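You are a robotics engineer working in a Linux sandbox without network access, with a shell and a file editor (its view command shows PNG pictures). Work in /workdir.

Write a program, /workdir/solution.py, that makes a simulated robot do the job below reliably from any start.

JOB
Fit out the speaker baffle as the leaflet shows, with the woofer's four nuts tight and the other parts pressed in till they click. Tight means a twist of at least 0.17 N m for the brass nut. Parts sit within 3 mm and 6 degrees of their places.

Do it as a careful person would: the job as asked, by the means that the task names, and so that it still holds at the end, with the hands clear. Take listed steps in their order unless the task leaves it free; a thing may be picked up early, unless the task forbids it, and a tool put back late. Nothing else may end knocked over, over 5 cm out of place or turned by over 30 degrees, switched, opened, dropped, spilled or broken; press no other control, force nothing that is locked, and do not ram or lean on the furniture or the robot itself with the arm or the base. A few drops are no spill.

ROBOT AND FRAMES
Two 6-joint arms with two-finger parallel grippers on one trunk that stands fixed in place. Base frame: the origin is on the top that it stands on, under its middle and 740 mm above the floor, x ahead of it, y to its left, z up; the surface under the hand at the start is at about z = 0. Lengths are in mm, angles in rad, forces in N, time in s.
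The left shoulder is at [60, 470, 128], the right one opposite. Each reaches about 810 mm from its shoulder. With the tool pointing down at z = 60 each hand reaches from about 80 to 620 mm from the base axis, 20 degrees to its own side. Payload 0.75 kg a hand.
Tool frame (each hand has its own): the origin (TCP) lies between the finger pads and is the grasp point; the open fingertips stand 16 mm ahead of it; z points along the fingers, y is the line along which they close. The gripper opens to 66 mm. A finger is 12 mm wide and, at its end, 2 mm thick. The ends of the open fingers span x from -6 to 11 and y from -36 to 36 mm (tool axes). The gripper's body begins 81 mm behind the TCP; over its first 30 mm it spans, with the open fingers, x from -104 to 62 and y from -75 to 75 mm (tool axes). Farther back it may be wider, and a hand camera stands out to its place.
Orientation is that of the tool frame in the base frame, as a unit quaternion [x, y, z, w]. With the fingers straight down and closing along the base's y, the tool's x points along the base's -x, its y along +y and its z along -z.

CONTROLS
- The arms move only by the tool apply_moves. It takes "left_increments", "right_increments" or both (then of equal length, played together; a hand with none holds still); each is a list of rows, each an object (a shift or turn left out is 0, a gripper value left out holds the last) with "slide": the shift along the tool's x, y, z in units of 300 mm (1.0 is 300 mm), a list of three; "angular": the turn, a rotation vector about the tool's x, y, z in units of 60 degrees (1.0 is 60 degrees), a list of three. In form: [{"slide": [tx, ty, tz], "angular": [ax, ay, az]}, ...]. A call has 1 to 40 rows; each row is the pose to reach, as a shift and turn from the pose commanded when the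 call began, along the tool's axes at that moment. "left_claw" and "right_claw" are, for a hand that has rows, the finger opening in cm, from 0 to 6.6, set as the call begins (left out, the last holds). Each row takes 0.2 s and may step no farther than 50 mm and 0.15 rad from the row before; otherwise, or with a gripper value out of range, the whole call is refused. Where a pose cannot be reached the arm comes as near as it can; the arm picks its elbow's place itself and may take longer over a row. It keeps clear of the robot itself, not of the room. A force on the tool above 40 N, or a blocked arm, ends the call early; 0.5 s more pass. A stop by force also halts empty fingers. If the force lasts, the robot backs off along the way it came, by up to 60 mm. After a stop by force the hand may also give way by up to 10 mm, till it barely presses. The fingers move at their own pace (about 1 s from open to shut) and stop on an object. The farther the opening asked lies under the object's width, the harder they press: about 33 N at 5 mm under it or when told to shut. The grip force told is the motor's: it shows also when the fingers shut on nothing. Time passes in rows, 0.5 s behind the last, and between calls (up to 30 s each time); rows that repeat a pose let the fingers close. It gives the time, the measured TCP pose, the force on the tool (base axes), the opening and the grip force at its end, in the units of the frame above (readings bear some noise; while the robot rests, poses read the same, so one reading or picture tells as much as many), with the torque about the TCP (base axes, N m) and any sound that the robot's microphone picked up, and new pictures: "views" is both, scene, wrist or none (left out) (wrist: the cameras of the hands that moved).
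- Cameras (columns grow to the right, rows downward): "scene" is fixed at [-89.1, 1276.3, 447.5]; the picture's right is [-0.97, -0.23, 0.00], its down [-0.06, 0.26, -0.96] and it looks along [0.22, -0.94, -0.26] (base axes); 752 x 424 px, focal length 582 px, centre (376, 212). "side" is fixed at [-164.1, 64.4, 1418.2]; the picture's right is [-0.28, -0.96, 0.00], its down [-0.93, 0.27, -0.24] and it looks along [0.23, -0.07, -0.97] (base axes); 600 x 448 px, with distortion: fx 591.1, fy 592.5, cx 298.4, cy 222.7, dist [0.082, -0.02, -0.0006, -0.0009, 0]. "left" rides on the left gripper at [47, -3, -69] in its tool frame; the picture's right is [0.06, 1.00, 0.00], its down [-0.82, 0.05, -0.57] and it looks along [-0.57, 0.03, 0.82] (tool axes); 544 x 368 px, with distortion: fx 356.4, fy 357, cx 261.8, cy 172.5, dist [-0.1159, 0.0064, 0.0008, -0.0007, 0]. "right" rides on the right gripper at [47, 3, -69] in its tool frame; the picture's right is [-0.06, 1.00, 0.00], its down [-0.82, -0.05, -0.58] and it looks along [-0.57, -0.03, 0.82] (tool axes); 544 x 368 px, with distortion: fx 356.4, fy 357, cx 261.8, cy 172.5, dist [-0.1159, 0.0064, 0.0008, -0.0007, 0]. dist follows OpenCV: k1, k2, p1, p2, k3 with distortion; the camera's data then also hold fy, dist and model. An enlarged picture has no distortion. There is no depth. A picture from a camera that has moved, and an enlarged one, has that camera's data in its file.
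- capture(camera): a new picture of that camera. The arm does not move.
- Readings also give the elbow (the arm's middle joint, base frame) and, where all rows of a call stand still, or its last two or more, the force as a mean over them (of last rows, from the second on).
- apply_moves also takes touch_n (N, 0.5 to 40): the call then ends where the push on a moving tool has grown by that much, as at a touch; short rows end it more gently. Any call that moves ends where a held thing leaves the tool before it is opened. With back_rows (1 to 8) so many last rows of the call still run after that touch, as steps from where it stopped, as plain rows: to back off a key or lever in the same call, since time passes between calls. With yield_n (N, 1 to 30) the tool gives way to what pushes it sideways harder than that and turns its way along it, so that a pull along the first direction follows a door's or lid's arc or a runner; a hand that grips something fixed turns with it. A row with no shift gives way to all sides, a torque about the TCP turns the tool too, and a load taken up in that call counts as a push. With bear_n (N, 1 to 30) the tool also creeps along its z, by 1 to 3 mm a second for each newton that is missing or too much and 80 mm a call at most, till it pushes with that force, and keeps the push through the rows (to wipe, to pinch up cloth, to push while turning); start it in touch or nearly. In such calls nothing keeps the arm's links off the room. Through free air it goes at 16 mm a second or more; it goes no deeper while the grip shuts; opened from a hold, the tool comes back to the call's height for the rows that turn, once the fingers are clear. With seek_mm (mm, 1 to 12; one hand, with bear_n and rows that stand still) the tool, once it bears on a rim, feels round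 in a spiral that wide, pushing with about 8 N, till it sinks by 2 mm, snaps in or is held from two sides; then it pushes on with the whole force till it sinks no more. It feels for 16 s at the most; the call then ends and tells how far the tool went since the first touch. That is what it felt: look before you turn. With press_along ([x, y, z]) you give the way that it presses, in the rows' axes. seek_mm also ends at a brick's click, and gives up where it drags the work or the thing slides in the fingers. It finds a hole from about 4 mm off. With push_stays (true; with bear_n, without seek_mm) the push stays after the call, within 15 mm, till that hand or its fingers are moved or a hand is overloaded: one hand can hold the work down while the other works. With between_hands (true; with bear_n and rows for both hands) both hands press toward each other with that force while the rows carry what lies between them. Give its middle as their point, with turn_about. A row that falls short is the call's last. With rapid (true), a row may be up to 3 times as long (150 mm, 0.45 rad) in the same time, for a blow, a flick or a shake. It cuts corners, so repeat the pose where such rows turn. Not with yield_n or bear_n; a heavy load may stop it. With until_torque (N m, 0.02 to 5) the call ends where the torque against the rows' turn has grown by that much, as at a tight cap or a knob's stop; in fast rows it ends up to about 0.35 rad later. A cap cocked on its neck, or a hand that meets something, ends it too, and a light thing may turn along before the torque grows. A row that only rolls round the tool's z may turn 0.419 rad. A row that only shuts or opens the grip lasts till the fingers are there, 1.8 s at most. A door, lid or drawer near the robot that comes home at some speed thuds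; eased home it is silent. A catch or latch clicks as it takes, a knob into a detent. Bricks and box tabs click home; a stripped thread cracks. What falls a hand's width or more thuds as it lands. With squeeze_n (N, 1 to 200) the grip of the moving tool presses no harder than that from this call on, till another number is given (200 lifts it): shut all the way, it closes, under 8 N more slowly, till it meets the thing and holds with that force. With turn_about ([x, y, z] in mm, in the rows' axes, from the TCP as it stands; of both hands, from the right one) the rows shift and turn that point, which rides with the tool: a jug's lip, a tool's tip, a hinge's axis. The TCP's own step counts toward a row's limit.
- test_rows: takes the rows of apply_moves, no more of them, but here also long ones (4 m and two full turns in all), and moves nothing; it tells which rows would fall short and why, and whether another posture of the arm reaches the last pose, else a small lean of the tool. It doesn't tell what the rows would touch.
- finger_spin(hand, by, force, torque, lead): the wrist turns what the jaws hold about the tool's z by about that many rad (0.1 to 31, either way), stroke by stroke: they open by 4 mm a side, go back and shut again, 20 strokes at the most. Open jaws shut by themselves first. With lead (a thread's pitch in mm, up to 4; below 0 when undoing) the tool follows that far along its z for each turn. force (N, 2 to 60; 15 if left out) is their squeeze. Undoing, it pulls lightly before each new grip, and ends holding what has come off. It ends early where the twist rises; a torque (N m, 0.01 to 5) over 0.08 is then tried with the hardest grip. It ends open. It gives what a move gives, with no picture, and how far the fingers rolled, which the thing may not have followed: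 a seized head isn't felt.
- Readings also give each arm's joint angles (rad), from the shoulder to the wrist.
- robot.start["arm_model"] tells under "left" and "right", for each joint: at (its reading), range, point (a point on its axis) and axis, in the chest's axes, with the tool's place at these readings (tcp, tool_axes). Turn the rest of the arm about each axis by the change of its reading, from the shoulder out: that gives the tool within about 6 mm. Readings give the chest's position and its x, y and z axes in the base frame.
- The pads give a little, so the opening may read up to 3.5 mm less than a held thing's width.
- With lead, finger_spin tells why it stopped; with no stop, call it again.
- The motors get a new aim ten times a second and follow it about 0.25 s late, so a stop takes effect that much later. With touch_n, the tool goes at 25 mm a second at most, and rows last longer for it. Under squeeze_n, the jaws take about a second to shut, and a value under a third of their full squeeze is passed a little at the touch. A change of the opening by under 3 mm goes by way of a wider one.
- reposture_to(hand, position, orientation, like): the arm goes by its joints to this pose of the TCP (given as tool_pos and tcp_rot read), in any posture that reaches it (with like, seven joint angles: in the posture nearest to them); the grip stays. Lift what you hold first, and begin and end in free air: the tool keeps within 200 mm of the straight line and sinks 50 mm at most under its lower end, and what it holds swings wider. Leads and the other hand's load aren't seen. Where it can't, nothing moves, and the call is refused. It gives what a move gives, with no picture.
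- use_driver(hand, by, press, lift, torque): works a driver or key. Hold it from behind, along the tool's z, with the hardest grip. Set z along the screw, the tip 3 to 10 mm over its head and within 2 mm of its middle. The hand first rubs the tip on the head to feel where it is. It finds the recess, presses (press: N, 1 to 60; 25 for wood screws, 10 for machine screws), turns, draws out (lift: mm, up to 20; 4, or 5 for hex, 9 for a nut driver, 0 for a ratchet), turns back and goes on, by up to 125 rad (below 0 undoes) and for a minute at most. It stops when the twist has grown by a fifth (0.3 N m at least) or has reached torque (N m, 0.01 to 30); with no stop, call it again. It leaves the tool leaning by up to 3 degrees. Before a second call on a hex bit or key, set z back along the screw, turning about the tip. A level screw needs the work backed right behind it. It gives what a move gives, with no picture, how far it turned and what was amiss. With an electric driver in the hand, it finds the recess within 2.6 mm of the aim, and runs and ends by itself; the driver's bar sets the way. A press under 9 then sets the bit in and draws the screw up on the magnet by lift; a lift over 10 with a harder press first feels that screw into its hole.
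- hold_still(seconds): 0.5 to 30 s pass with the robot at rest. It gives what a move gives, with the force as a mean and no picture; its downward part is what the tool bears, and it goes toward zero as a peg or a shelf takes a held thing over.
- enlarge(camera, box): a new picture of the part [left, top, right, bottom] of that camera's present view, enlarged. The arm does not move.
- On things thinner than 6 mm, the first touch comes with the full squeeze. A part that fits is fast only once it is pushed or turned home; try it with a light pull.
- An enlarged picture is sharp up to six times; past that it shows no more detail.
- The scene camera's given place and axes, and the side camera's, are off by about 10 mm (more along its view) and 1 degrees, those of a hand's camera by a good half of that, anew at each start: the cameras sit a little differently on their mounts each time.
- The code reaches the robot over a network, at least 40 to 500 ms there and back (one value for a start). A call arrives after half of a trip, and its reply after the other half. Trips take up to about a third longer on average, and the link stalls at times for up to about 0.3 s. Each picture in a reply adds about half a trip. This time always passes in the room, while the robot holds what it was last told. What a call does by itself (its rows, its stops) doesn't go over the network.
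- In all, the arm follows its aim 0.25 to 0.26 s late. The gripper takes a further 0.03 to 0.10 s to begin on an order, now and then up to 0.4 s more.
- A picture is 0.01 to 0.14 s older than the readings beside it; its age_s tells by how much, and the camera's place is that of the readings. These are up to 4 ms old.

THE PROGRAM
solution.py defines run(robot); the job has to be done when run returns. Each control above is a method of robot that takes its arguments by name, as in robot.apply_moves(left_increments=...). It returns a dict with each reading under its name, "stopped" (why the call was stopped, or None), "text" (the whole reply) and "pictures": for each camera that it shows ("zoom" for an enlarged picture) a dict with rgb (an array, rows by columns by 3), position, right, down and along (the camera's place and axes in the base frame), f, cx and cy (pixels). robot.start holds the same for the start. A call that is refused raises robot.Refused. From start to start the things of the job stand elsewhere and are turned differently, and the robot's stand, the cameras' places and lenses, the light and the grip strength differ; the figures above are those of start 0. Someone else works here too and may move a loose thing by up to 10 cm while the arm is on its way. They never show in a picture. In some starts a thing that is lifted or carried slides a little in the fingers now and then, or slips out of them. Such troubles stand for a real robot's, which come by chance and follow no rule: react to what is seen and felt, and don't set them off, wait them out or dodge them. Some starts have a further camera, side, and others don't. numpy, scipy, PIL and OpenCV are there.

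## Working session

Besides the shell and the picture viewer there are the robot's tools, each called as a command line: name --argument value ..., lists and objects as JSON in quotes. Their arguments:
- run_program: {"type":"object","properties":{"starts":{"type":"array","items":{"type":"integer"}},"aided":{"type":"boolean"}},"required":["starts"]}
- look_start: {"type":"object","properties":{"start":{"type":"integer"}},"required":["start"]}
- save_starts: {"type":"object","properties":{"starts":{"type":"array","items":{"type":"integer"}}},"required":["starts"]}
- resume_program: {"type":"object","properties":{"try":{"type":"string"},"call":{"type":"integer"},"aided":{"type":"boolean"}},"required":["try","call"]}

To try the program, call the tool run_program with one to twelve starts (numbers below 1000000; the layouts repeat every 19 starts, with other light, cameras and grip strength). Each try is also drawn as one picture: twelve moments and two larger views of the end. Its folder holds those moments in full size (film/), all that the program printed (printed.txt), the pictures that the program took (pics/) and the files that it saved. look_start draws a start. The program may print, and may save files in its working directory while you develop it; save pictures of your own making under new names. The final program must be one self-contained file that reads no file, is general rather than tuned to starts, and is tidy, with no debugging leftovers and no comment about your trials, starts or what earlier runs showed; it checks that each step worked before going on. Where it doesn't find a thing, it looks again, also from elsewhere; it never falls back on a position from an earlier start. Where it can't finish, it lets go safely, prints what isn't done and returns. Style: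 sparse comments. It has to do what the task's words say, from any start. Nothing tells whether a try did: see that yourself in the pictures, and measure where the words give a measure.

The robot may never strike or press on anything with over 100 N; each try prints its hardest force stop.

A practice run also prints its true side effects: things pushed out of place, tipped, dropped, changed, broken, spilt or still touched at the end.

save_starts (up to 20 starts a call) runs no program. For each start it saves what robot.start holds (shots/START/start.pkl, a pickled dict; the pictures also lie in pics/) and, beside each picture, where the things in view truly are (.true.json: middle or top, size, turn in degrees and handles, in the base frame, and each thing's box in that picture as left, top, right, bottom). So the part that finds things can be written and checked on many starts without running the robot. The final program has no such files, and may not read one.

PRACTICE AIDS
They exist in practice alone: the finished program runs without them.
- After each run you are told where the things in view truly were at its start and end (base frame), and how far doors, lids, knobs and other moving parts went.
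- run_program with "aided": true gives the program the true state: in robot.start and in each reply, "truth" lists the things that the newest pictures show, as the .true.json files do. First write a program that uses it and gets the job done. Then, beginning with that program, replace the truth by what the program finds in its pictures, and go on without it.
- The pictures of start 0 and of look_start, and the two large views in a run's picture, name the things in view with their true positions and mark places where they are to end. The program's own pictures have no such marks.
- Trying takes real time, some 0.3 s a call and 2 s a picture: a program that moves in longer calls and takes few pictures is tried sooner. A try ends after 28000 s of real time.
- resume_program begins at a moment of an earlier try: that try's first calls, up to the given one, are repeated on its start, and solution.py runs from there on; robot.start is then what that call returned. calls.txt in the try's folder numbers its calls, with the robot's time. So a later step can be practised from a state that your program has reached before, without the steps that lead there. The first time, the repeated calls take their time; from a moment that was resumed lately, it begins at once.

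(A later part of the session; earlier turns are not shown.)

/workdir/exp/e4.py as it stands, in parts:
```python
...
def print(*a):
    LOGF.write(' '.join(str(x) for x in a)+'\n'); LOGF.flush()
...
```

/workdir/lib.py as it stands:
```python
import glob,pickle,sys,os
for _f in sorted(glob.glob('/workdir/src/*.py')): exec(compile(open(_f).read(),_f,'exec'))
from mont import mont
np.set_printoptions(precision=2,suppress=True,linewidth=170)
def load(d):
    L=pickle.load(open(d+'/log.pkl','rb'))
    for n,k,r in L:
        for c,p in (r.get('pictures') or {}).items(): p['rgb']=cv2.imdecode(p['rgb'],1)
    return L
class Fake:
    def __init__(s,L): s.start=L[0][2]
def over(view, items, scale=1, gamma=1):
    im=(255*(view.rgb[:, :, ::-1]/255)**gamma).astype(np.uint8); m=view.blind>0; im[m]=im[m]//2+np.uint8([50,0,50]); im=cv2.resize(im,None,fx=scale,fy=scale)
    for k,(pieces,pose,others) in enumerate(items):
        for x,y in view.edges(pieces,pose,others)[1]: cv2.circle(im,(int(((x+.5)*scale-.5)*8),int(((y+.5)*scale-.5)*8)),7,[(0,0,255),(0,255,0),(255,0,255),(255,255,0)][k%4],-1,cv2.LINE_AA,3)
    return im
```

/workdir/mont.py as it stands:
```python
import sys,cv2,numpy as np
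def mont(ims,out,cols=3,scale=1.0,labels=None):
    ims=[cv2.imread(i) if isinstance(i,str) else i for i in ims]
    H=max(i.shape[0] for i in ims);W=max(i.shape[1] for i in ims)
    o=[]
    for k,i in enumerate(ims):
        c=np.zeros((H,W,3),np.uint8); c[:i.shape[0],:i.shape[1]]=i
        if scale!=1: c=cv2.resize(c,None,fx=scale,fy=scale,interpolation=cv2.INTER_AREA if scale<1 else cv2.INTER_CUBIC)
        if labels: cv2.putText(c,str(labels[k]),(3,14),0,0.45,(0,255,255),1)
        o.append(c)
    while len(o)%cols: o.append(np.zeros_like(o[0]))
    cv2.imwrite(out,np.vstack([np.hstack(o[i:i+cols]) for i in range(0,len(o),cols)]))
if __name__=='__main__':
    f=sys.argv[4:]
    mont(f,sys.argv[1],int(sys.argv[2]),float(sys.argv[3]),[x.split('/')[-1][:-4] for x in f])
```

View /workdir/runs/009_start0/film.png

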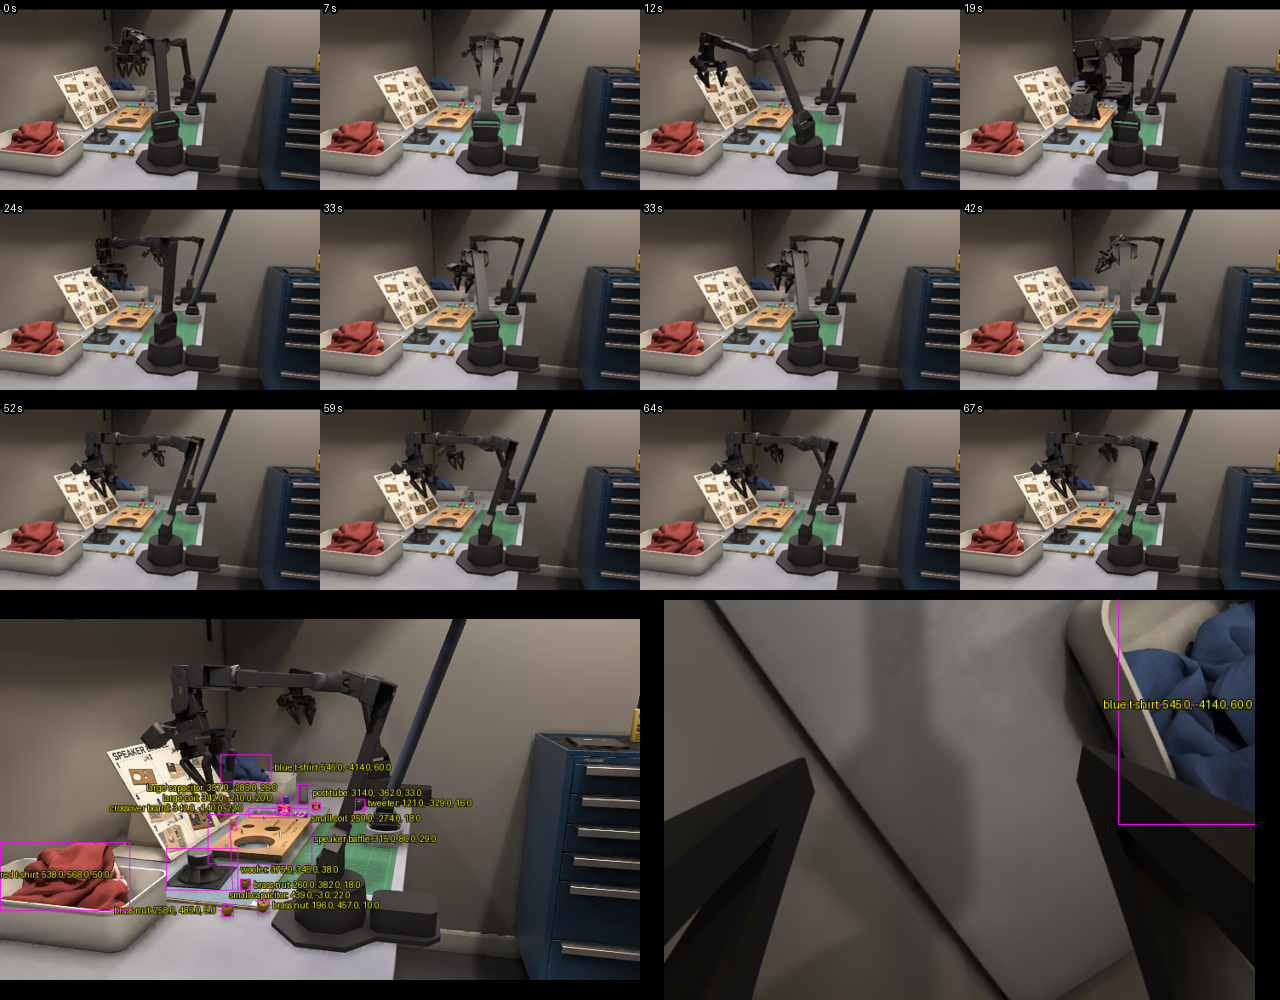

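```bash
cd /workdir && for s in 3 7 16 0 1 2 5 11 18; do python3 - <<EOF
from lib import *
L=load('runs/009_start$s')
n,k,r=L[-1]; n2,k2,r2=[x for x in L[:-1] if 'time' in x[2]][-1]
print($s,len(L),r['right_tool_pos'],r['right_joint angles'],r['right_contact_force'],'prev',r2['right_tool_pos'],'left',r['left_tool_pos'])
EOF
done; cut -c1-230 runs/009_start12/out.txt
```

```text
3 36 [456.9, -560.2, 255.1] [-0.237, 0.365, 0.0, 0.998, 0.035, 2.026, -0.051] [-2.3, 0.7, -1.3] prev [481.1, -561.6, 253.7] left [272.7, 470.0, 255.3]
7 36 [149.4, -708.9, 256.9] [-1.25, -0.044, 0.0, 1.602, 0.056, 2.059, -0.147] [-0.9, 4.4, -1.4] prev [476.4, -592.1, 254.9] left [266.8, 473.3, 248.9]
16 36 [450.3, -570.2, 259.7] [-0.267, 0.351, 0.0, 1.005, 0.04, 2.035, -0.052] [-6.4, 2.2, -2.6] prev [481.2, -572.6, 256.7] left [272.8, 469.7, 251.4]
0 36 [377.5, -651.1, 260.1] [-0.538, 0.255, 0.0, 1.162, 0.038, 2.053, -0.037] [-1.0, 0.9, 2.1] prev [475.5, -594.5, 257.9] left [268.5, 472.6, 252.4]
1 36 [321.7, -686.8, 261.8] [-0.716, 0.18, 0.0, 1.271, 0.047, 2.049, -0.115] [-4.4, 3.0, -3.3] prev [476.5, -592.2, 252.8] left [270.9, 473.3, 250.2]
2 36 [316.6, -688.3, 263.2] [-0.726, 0.168, 0.0, 1.281, 0.042, 2.049, -0.117] [-4.3, 4.3, -3.1] prev [472.8, -594.1, 256.7] left [269.0, 469.7, 248.4]
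5 36 [378.9, -650.8, 264.1] [-0.538, 0.251, 0.0, 1.152, 0.045, 2.051, -0.065] [-6.8, 2.6, -3.2] prev [472.9, -591.9, 258.8] left [267.7, 469.8, 248.2]
11 36 [411.7, -660.9, 253.9] [-0.506, 0.353, 0.0, 1.025, 0.023, 2.037, -0.026] [-5.1, 3.3, -2.3] prev [473.2, -593.5, 252.2] left [267.0, 471.3, 250.4]
18 34 [487.5, -519.4, 246.5] [-0.12, 0.44, 0.0, 0.902, 0.014, 2.018, -0.017] [3.1, -0.9, 1.5] prev [478.7, -354.6, 252.0] left [268.0, 469.7, 255.2]
baffle 9 [-2.2 -0.5  0.   0.   0.   0. ] 85.70
left [ 0.  -0.5  1.3] [-0.1 -0.6 -0.2 -0.1 -0.2  0.3  0.1 -0.1] [-2.   2.6 -4.4] [ 0.   0.  -0.3]
right [-0.   0.5  0.9] [ 0.3  0.3 -0.4 -1.1  0.8 -1.9  0.1  0.1] [-1.6 -0.1  3.2] [-0.2 -0.1 -0.3]
 truth ([325.0, 95.0, 38.0], 0, -86.0)
 recognise woofer moved [-2.9 -0.8  2.1] foot [322.1  94.2  11.1] tilt 0.06 0.74 696
woofer left final 2.21 lean 12.00 to [-82.   0.  24.] tilt 0.00 t 98.60
 before grasp [ 1.3 -0.3  0.   0.  -0.1  0.2] 0.72 332
 gripped 55.50 of 54.60 [-0.  -0.9  1.4]
 in hand [-0.3  0.   0.1 -0.3 -0.2 -0.2] [10.6  0.  51.8] 0.64 236
 carrier [-4.5 -0.9  0.1] 0.87 64 0.87 64
 in hand [-0.3 -0.  -0.  -0.1 -0.4 -0.1] [10.3  0.  51.8] 0.64 234
 carrier [4.5 1.  0.7] 0.84 196 0.83 194
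 hover [-0.5 -0.3 19.2] [-0.4  1.4 -7.1]
 lowered [0.  0.9 9.2] [ 1.1 -5.4 -2.3]
   pushed [0.7 0.3 0.2] [ 0.8 -5.8  5.3]
   press 6 t 123.40 [0.7 0.3 0.2] F [ 1.2 -4.3  1.8] Mz 0.02 w 55.50 28.20 q5 -0.19 
   press 12 t 126.40 [ 1.2 -0.8  0.3] F [ 0.5 -5.2  7.7] Mz 0.05 w 55.00 28.50 q5 -0.19 
   press 20 t 129.40 [ 1.8 -1.9  0.1] F [-2.   4.3 16.2] Mz -0.14 w 55.00 28.60 q5 -0.18 
   press 30 t 132.50 [ 3.2 -4.2 -1.9] F [-4.9 11.2 26.2] Mz -0.06 w 55.20 28.90 q5 -0.18 
 carrier [-0.4 -1.1 -0.2] 0.74 984 0.76 467
 verify [-0.3  0.2  0.6] 0.09 0.65 truth ([266.0, -89.0, 62.0], 0, -90.0) ([265.0, -170.0, 29.0], -90.0)
 truth ([210.0, 30.0, 18.0], 0, -90.0)
 recognise brass nut moved [-2.5 -0.3  0.9] foot [207.5  29.7  10.4] tilt 0.03 0.81 142
brass nut right final 1.41 lean 0.00 to [-135.  -53.   31.] tilt 0.00 t 150.40
 before grasp [ 0.1 -0.1 -0.2 -0.5 -0.6  0. ] 0.77 141
 gripped 20.50 of 21.60 [-0.1 -0.1  0.6]
 in hand [-0.5 -0.1  0.1  0.1 -0.4 -0. ] [ 1.7 -0.1 19.2] 0.86 88
 carrier [0.1 0.3 1.1] 0.59 296 0.58 97
 in hand [-0.2 -0.   0.1  0.1 -0.3 -0. ] [ 1.5 -0.1 19.4] 0.80 88
 carrier [ 0.5 -0.2  0.8] 0.52 168 0.63 37
 hover [-1.1  0.1 12.3] [ 0.9  1.4 -2.9]
 lowered [ 0.5 -0.7  6.5] [0.3 1.9 3.2]
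   pushed [0.1 0.8 1.5] [-1.5  1.   2.3]
   range -2.80 2.80 29
    truth ([212.0, -36.0, 52.0], -88.0, 0) ([265.0, -170.0, 29.0], -90.0)
   turn t 175.70 [-1.2  0.3 -1.8] F [-1.6  0.4  5.5] Mz 0.06 w 21.00 12.90 q5 2.79 
    truth ([212.0, -35.0, 49.0], 108.0, 0) ([265.0, -170.0, 29.0], -90.0)
   back t 180.00 [ 0.8  1.1 -2.4] F [0.5 2.1 1.4] Mz 0.02 w 28.70 0.00 q5 -2.78 
   turn t 184.70 [-0.9  1.9 -2.9] F [-0.4 -0.1  1. ] Mz 0.02 w 21.40 11.30 q5 2.78 
    truth ([212.0, -36.0, 48.0], 150.0, 0) ([265.0, -170.0, 29.0], -90.0)
   back t 189.00 [ 1.   0.5 -2.9] F [-1.1 -3.3 -1. ] Mz 0.00 w 29.40 0.10 q5 -2.79 
   turn t 193.80 [-1.1  1.6 -3.4] F [-1.4 -0.2 -1.5] Mz 0.00 w 20.90 10.60 q5 2.79 
    truth ([212.0, -36.0, 48.0], -163.0, 0) ([265.0, -170.0, 29.0], -90.0)
   back t 198.20 [ 1.5  1.  -3.4] F [-1.7 -1.9 -0.9] Mz 0.01 w 28.80 0.10 q5 -2.78 
   turn t 202.80 [-1.1  1.7 -4. ] F [-3.  -1.8 -0.2] Mz 0.01 w 21.30 9.80 q5 2.77 
    truth ([212.0, -36.0, 47.0], -122.0, 0) ([265.0, -171.0, 29.0], -90.0)
   back t 207.10 [ 1.4  0.5 -3.7] F [ 0.2 -0.9  0.2] Mz 0.00 w 29.10 0.20 q5 -2.77 
   turn t 211.90 [-0.9  1.2 -4.5] F [-0.1  3.   2.3] Mz 0.06 w 20.50 9.80 q5 2.77 
    truth ([212.0, -36.0, 46.0], -71.0, 0) ([265.0, -171.0, 29.0], -90.0)
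   back t 216.20 [ 1.9 -0.4 -5.5] F [ 0.5 -0.9 -0.1] Mz 0.00 w 28.70 0.10 q5 -2.77 
   turn t 221.10 [-1.2  2.3 -5. ] F [0.3 3.2 0.3] Mz -0.01 w 20.70 10.80 q5 2.77 
    truth ([212.0, -36.0, 46.0], -10.0, 0) ([265.0, -171.0, 29.0], -90.0)
   back t 225.40 [ 0.8  0.6 -5.2] F [-0.2 -0.2 -0.1] Mz 0.02 w 28.80 0.10 q5 -2.77 
   turn t 230.00 [-1.4  1.5 -5.2] F [-2.4 -2.3  0. ] Mz 0.00 w 20.40 10.40 q5 2.78 
    truth ([212.0, -36.0, 45.0], 47.0, 0) ([265.0, -171.0, 29.0], -90.0)
   back t 234.70 [ 1.5  0.3 -5.3] F [-0.3  0.2 -1.5] Mz -0.01 w 29.40 0.10 q5 -2.78 
   turn t 240.10 [-8.2  6.4 -4.3] F [-2.   0.   0.3] Mz -0.01 w 17.60 10.30 q5 2.17 stopped in row 18 (right hand): the torque grew by the amount asked;=
    truth ([212.0, -38.0, 44.0], -136.0, 0) ([265.0, -173.0, 29.0], -90.0)
   total 41.11
    truth ([212.0, -38.0, 44.0], -136.0, 0) ([265.0, -173.0, 29.0], -90.0)
   tight 0.20 t 248.00 [ 0.1 -0.8 -4.5] F [1.3 2.5 2.5] Mz -0.06 w 20.30 29.20 q5 0.42 stopped in row 13 (right hand): the torque grew by the amount asked;=
    truth ([215.0, -34.0, 44.0], -143.0, 0) ([266.0, -170.0, 29.0], -91.0)
   relax t 249.90 [ 0.3 -0.9 -4.6] F [0.2 1.  0.2] Mz 0.00 w 29.30 0.10 q5 0.27 
   tight 0.30 t 258.00 [-2.9 -0.7 -4.7] F [-0.8 -0.4  4.1] Mz -0.31 w 20.30 29.30 q5 0.80 stopped in row 21 (right hand): the torque grew by the amount asked;=
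    truth ([215.0, -34.0, 44.0], -152.0, 0) ([266.0, -169.0, 29.0], -91.0)
   relax t 259.90 [-2.1 -0.9 -4.8] F [ 0.8  0.7 -0.8] Mz -0.01 w 29.50 0.00 q5 0.64 
 carrier [ 2.4  1.2 -0.6] 0.57 388 0.69 138
 verify [ 0.6 -0.4 -4.8] 1.04 0.72 truth ([215.0, -34.0, 44.0], 0, -152.0) ([266.0, -169.0, 29.0], -91.0)
 truth ([178.0, 185.0, 18.0], 0, -75.0)
 recognise brass nut moved [-0.6 -1.6  0. ] foot [177.4 183.4   9.5] tilt 0.04 0.83 142
brass nut left final 1.77 lean 0.00 to [-135.   53.   31.] tilt 0.00 t 273.30
 before grasp [-0.1  0.3  0.3  0.5 -0.  -0. ] 0.77 142
 gripped 20.40 of 21.60 [-0.8  2.4 -1.4]
 in hand [-0.7 -0.3 -0.   0.5 -0.3  0. ] [ 3.9 -0.3 21.1] 0.70 88
 carrier [ 0.5 -0.4 -1.2] 0.70 372 0.77 162
 in hand [-0.1  0.  -0.1 -0.3 -0.4 -0. ] [ 3.8 -0.3 20.9] 0.78 86
 carrier [0.2 0.4 0.9] 0.73 274 0.76 94
 hover [-1.1  0.4  6.8] [ 2.  -4.2  2.4]
 lowered [-0.4  0.3  0.5] [  6.5 -12.8   2.2]
   pushed [-0.2  0.3  0.4] [ 2.4 -5.9 10.9]
   range -2.80 2.80 29
    truth ([321.0, -35.0, 49.0], -104.0, 0) ([266.0, -169.0, 29.0], -91.0)
   turn t 300.40 [ 2.6 -1.5 -2.4] F [-9.5 16.6  2.3] Mz 0.01 w 20.90 18.50 q5 2.79 
   back t 305.30 [ 2.5 -5.  -5.3] F [ 3.1 -4.1  1.5] Mz 0.00 w 28.50 0.10 q5 -2.78 
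   turn t 309.80 [ 3.9 -2.9 -8.1] F [ 3.3 -8.4  7.3] Mz 0.01 w 19.30 16.80 q5 2.78 
   back t 314.20 [ 1.4 -3.9 -8.3] F [ 3.9 -5.6  7.8] Mz -0.10 w 29.60 0.40 q5 -2.77 
   turn t 317.30 [-3.2 -1.6 -8.1] F [-4.1 10.6 -0.6] Mz -0.15 w 19.90 17.50 q5 -1.41 stopped in row 9 (left hand): the torque grew by the amount asked;=
   total 9.23
    truth ([321.0, -35.0, 48.0], 82.0, 0) ([267.0, -170.0, 29.0], -91.0)
   tight 0.20 t 327.40 [-2.6  1.6 -8.3] F [ 4.8 -7.6  6.6] Mz 0.18 w 19.60 29.00 q5 -0.55 
    truth ([321.0, -35.0, 48.0], 32.0, 0) ([267.0, -170.0, 29.0], -91.0)
   relax t 330.10 [-1.3  3.1 -8.1] F [-3.3  6.2 -1.7] Mz -0.02 w 28.40 0.00 q5 -0.67 
   tight 0.30 t 337.80 [ 0.2  3.8 -8.3] F [-1.5  1.9 -0.8] Mz 0.10 w 19.40 29.20 q5 0.21 
    truth ([322.0, -36.0, 48.0], -24.0, 0) ([267.0, -170.0, 29.0], -91.0)
   relax t 340.50 [-2.6  3.3 -7.9] F [-4.4  6.7 -0.7] Mz -0.02 w 29.50 0.10 q5 0.07 
 carrier [ 1.9 -1.3 -0.6] 0.68 494 0.70 228
 verify [-0.4  0.  -0.7] 0.09 0.71 truth ([323.0, -36.0, 48.0], 0, -21.0) ([267.0, -170.0, 29.0], -91.0)
 truth ([71.0, 181.0, 9.0], 0, -145.0)
 recognise brass nut moved [-1.2 -0.7 -1. ] foot [ 69.8 180.3  -0.5] tilt 0.16 0.75 142
brass nut left relay 2.18 lean 0.00 to [110.  60.   0.] tilt 0.00 t 352.90
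 before grasp [ 0.1 -0.4 -0.1 -0.4 -0.3  0. ] 0.64 140
 gripped 20.70 of 21.60 [ 0.1 -1.1 -0.2]
 in hand [-0.9 -0.   0.1 -0.6 -0.2 -0. ] [-0.1 -0.  20. ] 0.79 91
 set down [ 0.7 -1.1 -0.1  0.1 -0.1  0. ] [ 1.1 -0.6  1.9]
 truth ([111.0, 60.0, 9.0], 0, -64.0)
 recognise brass nut moved [-2.6  1.7  2.2] foot [108.1  60.6   2.1] tilt 0.15 0.81 142
brass nut right final 1.37 lean 0.00 to [-29. -53.  31.] tilt 0.00 t 387.10
 before grasp [-0.5 -0.   0.4 -0.2  0.8  0. ] 0.78 141
 gripped 20.50 of 21.60 [-0.1  0.6  0.2]
 in hand [ 0.1 -0.2 -0.3  0.6  0.  -0. ] [ 1.6 -0.2 19.2] 0.79 92
 carrier [-0.9  0.2  0.5] 0.66 364 0.62 117
 in hand [-0.4  0.3  0.4 -0.7 -0.4  0. ] [ 1.3  0.  19.6] 0.73 91
 carrier [0.1 0.6 0.5] 0.68 203 0.67 40
 hover [ 0.3  0.2 13.9] [-1.3 -4.1 -0.3]
 lowered [0.4 2.4 5.9] [-0.1 -1.9  8.3]
   pushed [ 0.5  1.3 -0.4] [-0.8 -1.2 11.7]
   range -2.80 2.80 29
    truth ([215.0, -140.0, 49.0], -63.0, 0) ([267.0, -170.0, 29.0], -91.0)
   turn t 415.00 [-0.5 -0.8 -2.5] F [-3.3 -7.5 11.9] Mz 0.08 w 20.60 29.40 q5 2.79 
   back t 419.10 [ 1.2  1.6 -4.7] F [-1.9 -4.4  0.1] Mz 0.02 w 29.30 0.10 q5 -2.78 
   turn t 423.50 [-0.2  2.  -5.1] F [0.5 1.2 0.9] Mz 0.03 w 20.70 29.40 q5 2.77 
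   back t 427.50 [ 1.5  1.8 -5.4] F [0.6 0.8 1. ] Mz -0.01 w 28.70 0.10 q5 -2.77 
   turn t 432.10 [ 0.   2.5 -6.1] F [ 0.5 -2.4  0.9] Mz 0.03 w 20.30 28.70 q5 2.78 
   back t 436.10 [ 0.5  1.5 -6.3] F [0.1 1.  1.4] Mz 0.02 w 29.40 0.00 q5 -2.78 
   turn t 440.60 [-0.2  1.8 -6.7] F [-1.2 -1.1  0.8] Mz 0.01 w 20.60 29.10 q5 2.78 
   back t 444.60 [ 0.7  1.7 -6.8] F [-0.3 -1.6  1.1] Mz 0.03 w 28.50 0.00 q5 -2.78 
   turn t 449.10 [-0.1  1.5 -7.3] F [-0.1 -0.6  1.2] Mz -0.03 w 20.60 29.10 q5 2.77 
   back t 453.10 [ 1.3  1.6 -7.4] F [0.1 0.1 0.5] Mz 0.03 w 28.30 0.00 q5 -2.77 
   turn t 456.60 [-5.5 -6.3 -8.1] F [ -5.6 -12.    5.4] Mz -0.19 w 19.00 29.10 q5 0.28 stopped in row 14 (right hand): the torque grew by the amount asked;=
   total 28.15
    truth ([215.0, -140.0, 46.0], 113.0, 0) ([267.0, -170.0, 29.0], -91.0)
   tight 0.20 t 463.10 [-9.4 -2.5 -8.3] F [-1.7 -2.7  1.3] Mz 0.00 w 17.80 29.10 q5 0.88 stopped in row 24 (right hand): the torque grew by the amount asked;=
    truth ([215.0, -139.0, 46.0], 78.0, 0) ([268.0, -169.0, 29.0], -91.0)
   relax t 465.00 [-9.  -2.9 -8.2] F [-0.4 -1.9 -0.7] Mz -0.01 w 29.00 0.00 q5 0.74 
   tight 0.30 t 471.20 [-13.    1.1  -8.1] F [-1.1 -1.8  0.9] Mz -0.07 w 15.60 28.60 q5 1.26 stopped in row 21 (right hand): the torque grew by the amount asked;=
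    truth ([215.0, -140.0, 46.0], 67.0, 0) ([268.0, -170.0, 29.0], -91.0)
   relax t 473.20 [-12.6   0.9  -8.1] F [0.7 1.  0.4] Mz 0.01 w 29.30 0.10 q5 1.11 
 carrier [0.3 0.1 0.1] 0.69 501 0.72 169
 verify [ 0.6  0.4 -4.3] 1.20 0.76 truth ([215.0, -140.0, 46.0], 0, 67.0) ([268.0, -170.0, 29.0], -91.0)
 truth ([235.0, 234.0, 9.0], 0, 20.0)
 recognise brass nut moved [-1.  -1.6  0.8] foot [234.1 232.4   1.3] tilt 0.22 0.75 142
brass nut left relay 1.69 lean 0.00 to [250.  40.   9.] tilt 0.00 t 488.00
 before grasp [ 0.2  0.6  0.3  0.8 -0.2  0. ] 0.78 141
 gripped 20.70 of 21.60 [-0.7 -0.2 -0.7]
 in hand [-1.1 -0.3  0.3  0.5 -1.  -0. ] [ 1.1 -0.3 20.8] 0.78 90
 set down [-0.1  0.7  0.1 -0.2 -0.4  0.1] [ 1.  -1.  11.3]
 truth ([251.0, 42.0, 18.0], 0, 14.0)
 recognise brass nut moved [-2.1  1.3  0.9] foot [247.9  42.   10. ] tilt 0.05 0.77 142
brass nut right final 1.66 lean 0.00 to [-29.  53.  31.] tilt 0.00 t 522.70
 before grasp [ 0.1 -0.3 -0.1 -0.5 -0.  -0. ] 0.73 142
 gripped 21.00 of 21.60 [-0.3  0.  -1.4]
 in hand [-0.4  0.4  0.1 -1.6  0.1  0. ] [ 1.8  0.4 21.3] 0.77 92
 carrier [ 0.2  0.3 -2.3] 0.66 293 0.68 70
 in hand [-0.2 -0.1  0.   0.3 -0.7  0. ] [ 1.6  0.3 21.3] 0.83 91
 carrier [ 0.  -0.1 -0.3] 0.68 225 0.67 42
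 hover [ 0.3 -0.5 11.4] [ 0.2 -0.1 -3.7]
 lowered [-1.1  0.3  5.6] [1.5 1.7 1.8]
   pushed [-0.1  0.3  1.2] [-2.8 -3.   7. ]
   range -2.80 2.80 29
    truth ([321.0, -142.0, 49.0], 31.0, 0) ([268.0, -170.0, 29.0], -91.0)
   turn t 546.00 [ 0.3 -0.5 -1.1] F [-1.9 -3.9  6.3] Mz 0.04 w 21.00 11.40 q5 2.79 
   back t 550.20 [ 2.7  0.6 -2.9] F [-2.1 -2.9  0.1] Mz -0.01 w 28.90 0.20 q5 -2.79 
   turn t 555.00 [ 0.8  1.6 -3.9] F [-0.2  0.9  3.8] Mz 0.01 w 21.20 9.80 q5 2.78 
   back t 559.00 [ 1.7 -0.1 -3.8] F [-1.6 -0.8  0. ] Mz -0.02 w 29.10 0.10 q5 -2.78 
   turn t 563.90 [ 0.9  1.7 -4.3] F [-1.  -1.1  0.6] Mz -0.02 w 21.00 10.00 q5 2.77 
   back t 567.90 [ 2.4  0.3 -4.6] F [0.5 0.  0.3] Mz 0.01 w 28.70 0.10 q5 -2.77 
   turn t 572.60 [ 1.2  2.2 -5.4] F [1.9 2.9 0. ] Mz -0.02 w 20.90 10.30 q5 2.78 
   back t 576.60 [ 2.2  0.6 -5.5] F [-0.5 -0.8 -0.1] Mz 0.02 w 28.90 0.00 q5 -2.78 
   turn t 581.50 [ 0.9  1.6 -5.7] F [-0.5 -0.4 -0.7] Mz 0.01 w 21.50 10.30 q5 2.78 
   back t 585.50 [ 2.5 -1.1 -5.9] F [-0.3  0.6  0.3] Mz -0.02 w 29.20 0.00 q5 -2.78 
   turn t 590.20 [ 0.7  1.3 -6.4] F [-1.7 -2.2  0.3] Mz -0.03 w 21.00 10.10 q5 2.78 
   back t 594.20 [ 1.5 -0.7 -6.1] F [-0.2 -1.3 -0.6] Mz -0.02 w 28.90 0.00 q5 -2.78 
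   turn t 599.10 [ 0.9  0.8 -6.1] F [-2.2 -1.7 -0.1] Mz 0.07 w 21.20 10.10 q5 2.78 
   back t 602.90 [ 1.6 -0.7 -6.3] F [ 0.  -0.4  0.1] Mz 0.01 w 29.40 0.00 q5 -2.78 
   turn t 606.70 [-3.5 -4.7 -6.3] F [-2.7 -5.1  0.3] Mz -0.07 w 20.70 9.30 q5 0.01 stopped in row 12 (right hand): the torque grew by the amount asked;=
   total 39.53
    truth ([321.0, -142.0, 44.0], 22.0, 0) ([268.0, -170.0, 29.0], -91.0)
   tight 0.20 t 609.40 [-3.6 -4.7 -6.4] F [-0.8 -2.2 -0.9] Mz -0.14 w 20.10 28.50 q5 0.05 stopped in row 8 (right hand): the torque grew by the amount asked;=
    truth ([321.0, -142.0, 44.0], 19.0, 0) ([268.0, -170.0, 29.0], -91.0)
   relax t 611.30 [-3.3 -4.8 -6.3] F [0.2 1.3 0.1] Mz 0.07 w 29.30 0.10 q5 -0.11 
   tight 0.30 t 616.60 [-4.7 -4.7 -6.3] F [-1.4 -2.2  0.4] Mz -0.15 w 19.90 28.50 q5 0.17 stopped in row 14 (right hand): the torque grew by the amount asked;=
    truth ([321.0, -142.0, 44.0], 11.0, 0) ([268.0, -170.0, 29.0], -91.0)
   relax t 618.50 [-4.4 -4.8 -6.2] F [-0.7 -1.4 -0.9] Mz 0.04 w 29.20 0.00 q5 0.01 
   tight 0.45 t 626.40 [-8.2 -3.  -6.3] F [-1.1 -2.   0. ] Mz -0.11 w 19.20 29.10 q5 0.63 stopped in row 23 (right hand): the torque grew by the amount asked;=
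    truth ([321.0, -142.0, 44.0], 0.0, 0) ([268.0, -170.0, 29.0], -91.0)
   relax t 628.20 [-7.9 -3.2 -6.2] F [-1.9 -0.6 -0.8] Mz 0.03 w 28.90 0.00 q5 0.47 
   tight 0.70 t 635.90 [-13.8   3.4  -6.3] F [-5.   3.  -0.1] Mz 0.24 w 11.30 29.20 q5 1.34 
    truth ([323.0, -144.0, 44.0], -6.0, 0) ([269.0, -171.0, 29.0], -92.0)
   relax t 637.80 [-7.9 -1.7 -6.3] F [-0.2  0.8  0.4] Mz 0.04 w 29.40 0.00 q5 1.22 
 carrier [ 1.6 -3.2  0.3] 0.72 264 0.81 115
 verify [ 0.1  0.4 -3.8] 0.91 0.62 truth ([323.0, -144.0, 44.0], 0, -6.0) ([269.0, -171.0, 29.0], -92.0)
```

```bash
cd /workdir && python3 - <<EOF
from lib import *
for s in (10,15,12):
    L=load('runs/009_start%d'%s)
    for i,(n,k,r) in enumerate(L):
        t=r.get('text','')
        h=[l for l in t.split('\n') if 'heard' in l or 'sound' in l]
        if h and i: print(s,i,r['time'],h,{a:b for a,b in k.items() if 'incre' not in a},r['right_contact_force'],r['right_tool_pos'])
print(L[-3][2].keys()); print([x for x in L if 'heard' in x[2].get('text','')][:1])
EOF
cut -c1-200 runs/009_start15/out.txt
```

```text
10 75 137.8 ['heard: snap'] {} [0.0, -0.1, 12.6] [305.0, -252.6, 55.6]
10 100 186.0 ['heard: snap'] {} [1.3, 2.5, 14.4] [316.9, -338.9, 53.1]
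10 123 235.8 ['heard: snap, pop'] {} [-0.3, -0.6, 15.5] [379.0, -338.6, 64.9]
10 127 248.1 ['heard: snap'] {'bear_n': 30, 'press_along': [-0.005383290516615911, 0.004163416487097319, 0.9999768428050566]} [-5.5, -1.7, 30.9] [380.0, -338.9, 61.0]
10 190 354.8 ['heard: snap'] {} [-2.7, -3.1, 8.4] [269.9, -338.1, 70.3]
10 214 398.0 ['heard: snap'] {} [-0.8, -0.4, 8.1] [297.7, -338.3, 73.9]
15 65 123.5 ['heard: snap'] {} [-2.5, 0.3, 13.7] [374.2, -257.6, 54.9]
15 91 175.3 ['heard: snap'] {'bear_n': 6, 'press_along': [-0.15621963553664944, -0.06289832250453022, 0.9857176200610966]} [0.8, 1.4, 5.8] [304.9, -248.3, 54.6]
15 117 220.0 ['heard: snap'] {} [-9.2, -3.3, 20.7] [316.9, -335.3, 51.9]
15 142 269.6 ['heard: snap'] {} [-1.0, -0.9, 8.8] [380.7, -331.8, 64.0]
15 144 275.8 ['heard: pop'] {'bear_n': 12, 'press_along': [0.11582527125917566, 0.030701699271477652, 0.9927950000879243]} [-1.5, -0.9, 13.8] [381.0, -331.7, 63.8]
15 146 280.3 ['heard: snap, pop'] {'bear_n': 30, 'press_along': [0.11914610583259483, 0.035840618818985925, 0.9922296384948398]} [-1.6, -1.0, 4.7] [380.8, -331.8, 62.8]
15 167 314.5 ['heard: snap'] {} [-2.7, -0.9, 14.8] [335.5, -335.0, 64.5]
15 168 317.6 ['heard: pop'] {'bear_n': 6, 'press_along': [0.14948898017620643, -0.002664253055412542, 0.9887598022581291]} [3.5, 0.6, -3.6] [335.2, -335.2, 64.6]
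15 169 320.8 ['heard: snap'] {'bear_n': 12, 'press_along': [0.1465678784071743, -0.003183741972577372, 0.98919549170337]} [-4.7, -3.4, 20.8] [336.0, -334.9, 62.8]
15 171 325.2 ['heard: pop'] {'bear_n': 30, 'press_along': [0.15943353135288826, -0.0023946178000838502, 0.9872057611693416]} [-3.5, -1.0, 9.6] [336.1, -334.9, 62.9]
15 203 389.1 ['heard: snap'] {} [-2.2, 0.3, 12.9] [298.6, -334.0, 71.4]
dict_keys(['stopped', 'text', 'time', 'left_tool_pos', 'left_tcp_rot', 'left_contact_force', 'left_mean force', 'left_moment', 'left_grip_width', 'left_finger_force', 'left_joint angles', 'left_elbow', 'right_tool_pos', 'right_tcp_rot', 'right_contact_force', 'right_mean force', 'right_moment', 'right_grip_width', 'right_finger_force', 'right_joint angles', 'right_elbow', "right joints allow a turn about the tool's z of", 'chest position', 'chest axes', 'truth', 'pictures'])
[]
baffle 9 [-2.7 -2.4  0.   0.   0.  -0.5] 88.80
left [-0.   0.1  0.7] [ 0.1 -0.2 -0.8 -1.7  0.1  0.   0.1  0. ] [-7.  -2.   6.9] [ 0.1 -0.4 -0.5]
right [ 0.  -0.1  1. ] [-0.3 -0.1 -0.1 -0.8  1.   4.2  0.1  0.1] [ 1.   1.7 -3.2] [-0.2  0.9  0.6]
 truth ([305.0, -618.0, 33.0], 0, 11.0)
 recognise port tube moved [-6.4 -2.8  0.4] foot [ 298.5 -620.8    0.4] tilt 0.12 0.66 335
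port tube right final 1.39 lean 0.00 to [42.  60.  10.3] tilt 0.00 t 100.50
 before grasp [ 0.3 -0.4  0.2 -0.  -0.1  0. ] 0.63 312
 gripped 33.00 of 34 [ 1.  -0.5  2.2]
 in hand [-0.1  0.1  0.4 -0.2  0.  -0. ] [ 0.8  0.1 35.8] 0.68 193
 carrier [ 0.3 -0.2 -0.1] 0.87 166 0.87 166
 in hand [ 0.  0. -0. -0.  0. -0.] [ 0.8  0.1 35.8] 0.63 193
 carrier [0.2 0.1 0. ] 0.87 118 0.87 118
 hover [-0.5 -0.7 16.9] [-3.8 -1.6  0. ]
 lowered [0.5 0.3 7.5] [1.1 1.1 2.4]
   pushed [0.1 0.6 0.2] [-2.5  0.3 13.7]
   press 6 t 126.60 [0.1 0.6 0.3] F [-1.6  0.3  7.5] Mz 0.04 w 33.00 20.10 q5 -1.05 
   press 12 t 129.70 [ 0.2  0.7 -0.2] F [-2.7  0.  16.2] Mz 0.02 w 33.00 19.60 q5 -1.05 
   press 20 t 132.80 [ 0.5  1.2 -2.3] F [-3.7 -1.7 20.4] Mz 0.02 w 33.00 20.20 q5 -1.05 
   press 30 t 135.90 [ 0.8  1.5 -2.7] F [-7.6 -4.8 36.4] Mz 0.05 w 33.00 20.80 q5 -1.05 
 carrier [ 0.   0.2 -0.2] 0.80 664 0.83 383
 verify [ 0.3 -0.2 -0.4] 0.06 0.75 truth ([375.0, -262.0, 52.0], 0, 133.0) ([315.0, -220.0, 29.0], -90.0)
 truth ([462.0, -331.0, 23.0], 26, -13.0)
 recognise tweeter moved [-2.9 -3.6  0.2] foot [ 452.  -334.8    9.4] tilt 27.26 0.75 382
tweeter right final 4.32 lean 12.00 to [ 34.  -12.   14.1] tilt 0.00 t 145.70
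 before grasp [ 0.4  0.3 -0.5  0.6 -1.6 -0.3] 0.79 328
 gripped 37.30 of 36.60 [-0.7 -0.3  0.7]
 in hand [ 0.  -0.5  0.5  1.5 -0.3  0.3] [-3.  -0.5 32.6] 0.71 262
 carrier [0.1 0.6 0.8] 0.80 285 0.81 161
 in hand [ 0.1 -0.  -0.   0.3  0.5  0.1] [-2.9 -0.6 32.5] 0.69 258
 carrier [ 0.2 -0.2  0.4] 0.79 186 0.80 115
 hover [-0.3  0.4 14.4] [ 2.   1.2 -0.6]
 lowered [-0.   0.6  5.9] [-1.2 -1.2  5.7]
   pushed [0.3 0.  0.1] [-1.  -0.5  4.9]
   press 6 t 175.30 [ 0.4  0.4 -1. ] F [0.8 1.4 5.8] Mz 0.01 w 37.40 20.10 q5 0.07 heard: snap
   press 12 t 178.40 [ 0.3  0.4 -1.1] F [-1.   2.1 15.8] Mz 0.01 w 37.40 20.70 q5 0.07 
   press 20 t 181.50 [ 0.8  0.7 -2.2] F [-2.2 -2.8 20.9] Mz 0.13 w 37.20 19.60 q5 0.06 
   press 30 t 184.60 [ 1.2  0.9 -3.6] F [-5.  -4.3 34. ] Mz 0.08 w 37.20 19.50 q5 0.06 
 carrier [-0.  -0.1 -0.4] 0.76 831 0.80 232
 verify [-0.1  0.2 -0.4] 0.93 0.77 truth ([304.0, -254.0, 39.0], 0, -134.0) ([316.0, -220.0, 29.0], -90.0)
 truth ([342.0, -440.0, 22.0], 0, -90.0)
 recognise crossover board moved [-4.4 -2.7  1.1] foot [ 337.6 -442.7   10.1] tilt 0.14 0.84 392
crossover board right final 2.40 lean 0.00 to [120.   0.  24.] tilt 0.00 t 191.80
 before grasp [ 0.8  0.1 -0.3 -0.1 -0.3  0.1] 0.78 301
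 gripped 53.60 of 54 [ 0.4 -0.2 -0.7]
 in hand [-0.2 -0.   0.1  0.1 -0.1  0.1] [ 1.4 -0.  19.4] 0.76 277
 carrier [ 0.1  0.4 -1.2] 0.68 193 0.00 0
 in hand [-0.   0.  -0.  -0.1 -0.1 -0. ] [ 1.3  0.  19.4] 0.77 277
 carrier [ 3.1  0.9 -1.2] 0.53 156 0.00 0
 hover [ 0.3  0.  11.6] [1.1 0.6 1.4]
 lowered [-1.3  0.2  7.8] [-7.4 -4.1 23.5]
 wiggled [-1.8 -0.1  3.9] [-7.  -2.8 -2.8]
   pushed [-2.3 -0.2  1.8] [-9.2 -3.3 20.7]
   press 6 t 223.10 [-2.4 -0.2  2.2] F [-2.8  0.5 -5.3] Mz -0.06 w 53.60 20.20 q5 0.40 
   press 12 t 226.20 [-1.   0.1  0.5] F [-7.7 -3.8 22.3] Mz -0.09 w 53.60 20.00 q5 0.40 
   press 20 t 229.30 [-0.9  0.1  0.6] F [-6.4 -1.9 19.5] Mz -0.02 w 53.60 19.70 q5 0.40 
   press 30 t 231.20 [-0.2 -0.1 -0.7] F [-2.  -1.7  5.1] Mz 0.03 w 53.60 19.40 q5 0.40 stopped in row 6 (right hand): the force on the tool passed its limit at 43 N (the readings are from after the st
 carrier [-2.7 -1.5  2.4] 0.73 1081 0.78 187
 verify [-0.4 -0.7  2.3] 1.25 0.79 truth ([316.0, -339.0, 46.0], 0, -90.0) ([316.0, -220.0, 29.0], -90.0)
 truth ([345.0, -530.0, 20.0], 0, -145.0)
 recognise large coil moved [-3.9 -4.2 -0.7] foot [ 340.5 -535.1    8.4] tilt 5.15 0.72 264
large coil right final 2.78 lean 0.00 to [ 0.  63.5 11. ] tilt 0.00 t 242.20
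 before grasp [ 0.1  0.   0.5 -0.4  0.1 -0. ] 0.62 264
 gripped 40.40 of 42 [-1.4  0.9 -0. ]
 in hand [ 2.7  0.1 -1.   0.   5.7 -0. ] [ 6.1  0.1 18.6] 0.72 227
 carrier [ 0.6  1.2 -0.2] 0.79 543 0.75 216
 in hand [ 0. -0. -0.  0.  0. -0.] [ 6.1  0.1 18.5] 0.76 227
 carrier [ 0.2 -0.   0.2] 0.79 476 0.65 126
 hover [ 0.1 -0.3 18.6] [-0.5  0.  -3.4]
 lowered [ 0.8  0.3 12.2] [-2.4 -0.2 11. ]
   pushed [0.7 0.4 0.4] [-1.  -0.9  8.8]
   press 6 t 272.70 [0.7 0.4 0.4] F [ 0.5 -0.5  8.3] Mz 0.03 w 40.30 19.80 q5 -1.34 
   press 12 t 275.80 [1.  0.6 0.1] F [-1.5 -0.9 13.8] Mz 0.03 w 40.40 19.70 q5 -1.35 heard: pop
   press 20 t 278.90 [ 1.   0.5 -0.8] F [-5.5 -2.4 20.2] Mz -0.04 w 40.40 20.20 q5 -1.35 
   press 30 t 280.30 [ 0.9  0.6 -0.9] F [-1.6 -1.   4.7] Mz 0.02 w 40.40 20.10 q5 -1.35 heard: snap, pop | stopped in row 4 (right hand): the force on the tool passed its limit at 44 N (the readings a
 carrier [-0.2  0.1 -0.3] 0.74 1412 0.80 329
 verify [0.1 0.3 0.8] 0.88 0.68 truth ([381.0, -338.0, 56.0], 0, 13.0) ([316.0, -219.0, 29.0], -90.0)
 truth ([279.0, -505.0, 18.0], 0, -90.0)
 recognise small coil moved [-2.5 -2.6 -0.4] foot [ 276.6 -507.8    8.7] tilt 7.03 0.67 194
small coil right final 2.22 lean 0.00 to [ 0.  17.9 11. ] tilt 0.00 t 291.50
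 before grasp [-0.3  0.6  0.   1.9  0.9  0.2] 0.54 205
 gripped 28.30 of 30 [ 0.2  0.3 -0.1]
 in hand [ 1.7 -0.1 -1.2  0.2  5.4 -0.1] [ 3.7 -0.1 18.6] 0.69 149
 carrier [0.1 0.5 1.4] 0.65 409 0.85 75
 in hand [ 0.1  0.1 -0.1 -0.1  0.3  0. ] [ 3.8 -0.  18.5] 0.69 149
 carrier [ 0.2 -0.1  0.1] 0.59 329 0.78 78
 hover [-0.  -0.7 14.1] [ 4.9  3.5 -0.2]
 lowered [ 0.2 -0.5  5.3] [1.1 1.  3. ]
   pushed [ 0.2  0.  -0.3] [-2.7 -0.9 14.8]
   press 6 t 317.60 [-0.2 -0.2 -0.2] F [ 3.5  0.6 -3.6] Mz -0.06 w 28.50 20.10 q5 -0.17 heard: pop
   press 12 t 320.80 [ 0.7  0.3 -2.1] F [-4.7 -3.4 20.8] Mz -0.04 w 28.50 19.30 q5 -0.18 heard: snap
   press 20 t 323.90 [ 0.9  0.3 -2.1] F [-4.4 -2.2 23.1] Mz -0.05 w 28.50 19.80 q5 -0.18 
   press 30 t 325.20 [ 0.9  0.3 -2. ] F [-3.5 -1.   9.6] Mz -0.03 w 28.50 19.70 q5 -0.18 heard: pop | stopped in row 4 (right hand): the force on the tool passed its limit at 44 N (the readings are fr
 carrier [-1.  -0.5  0.5] 0.71 1117 0.82 154
 verify [-0.4 -0.1  0.1] 0.08 0.73 truth ([334.0, -338.0, 54.0], 0, -45.0) ([316.0, -220.0, 29.0], -90.0)
 truth ([161.0, -600.0, 8.0], 0, 101.0)
 recognise resistor moved [-4.7 -6.5 -3. ] foot [ 155.7 -604.1   -2. ] tilt 19.01 0.72 133
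resistor right final 2.65 lean 0.00 to [  0.  -75.1  11. ] tilt 0.00 t 335.00
 before grasp [ 0.6  0.4  0.1 -0.1  0.3  0.4] 0.02 132
FAILED resistor Setback('the resistor has moved')
 truth ([474.0, -417.0, 8.0], 90, -84.0)
 recognise small capacitor moved [-3.2 -4.5 -2.9] foot [ 458.3 -422.7    4.6] tilt 87.72 0.58 123
FAILED small capacitor Setback('no grasp for the small capacitor')
 truth ([216.0, -628.0, 17.0], 0, -10.0)
 recognise large capacitor moved [-6.3 -3.4 -0.3] foot [ 209.8 -631.4    0.1] tilt 0.29 0.79 196
large capacitor right final 1.42 lean 0.00 to [  0. -19.  11.] tilt 0.00 t 363.80
 before grasp [ 0.1  0.   0.5 -0.2 -0.  -0. ] 0.78 193
 gripped 20.50 of 22 [1.  0.8 0.5]
 in hand [-0.4 -0.1  0.3  0.3 -0.1  0. ] [ 1.7 -0.1 26.6] 0.74 106
 carrier [ 0.9  0.5 -1.1] 0.72 453 0.83 152
 in hand [-0.   0.   0.2 -0.   0.1  0. ] [ 1.6 -0.1 26.7] 0.76 107
 carrier [-0.  -0.   0.4] 0.72 387 0.78 150
 hover [-0.5  0.6 10.9] [ 3.6  1.  -0.6]
 lowered [0.8 0.2 3.1] [-0.6  1.2  8.7]
   pushed [ 0.7  0.4 -0.6] [-2.2  0.3 12.9]
   press 6 t 392.10 [ 0.7  0.3 -0.6] F [0.2 1.5 2.2] Mz 0.01 w 20.50 20.20 q5 -0.09 
   press 12 t 395.30 [ 1.2  0.6 -2.4] F [ 0.5  0.2 14.4] Mz -0.01 w 20.50 19.60 q5 -0.09 
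   press 20 t 398.40 [ 1.9  1.  -3.7] F [-3.4 -0.7 17.3] Mz 0.00 w 20.90 19.70 q5 -0.09 
   press 30 t 399.70 [ 1.8  0.8 -3.5] F [-2.4 -0.7  6.5] Mz 0.03 w 20.90 19.50 q5 -0.09 stopped in row 4 (right hand): the force on the tool passed its limit at 49 N (the readings are from after the s
 carrier [ 0.2  0.1 -0.2] 0.74 1303 0.86 240
 verify [3.4 0.3 2.4] 4.11 0.72 truth ([298.0, -339.0, 62.0], 0, 75.0) ([316.0, -219.0, 29.0], -90.0)
```

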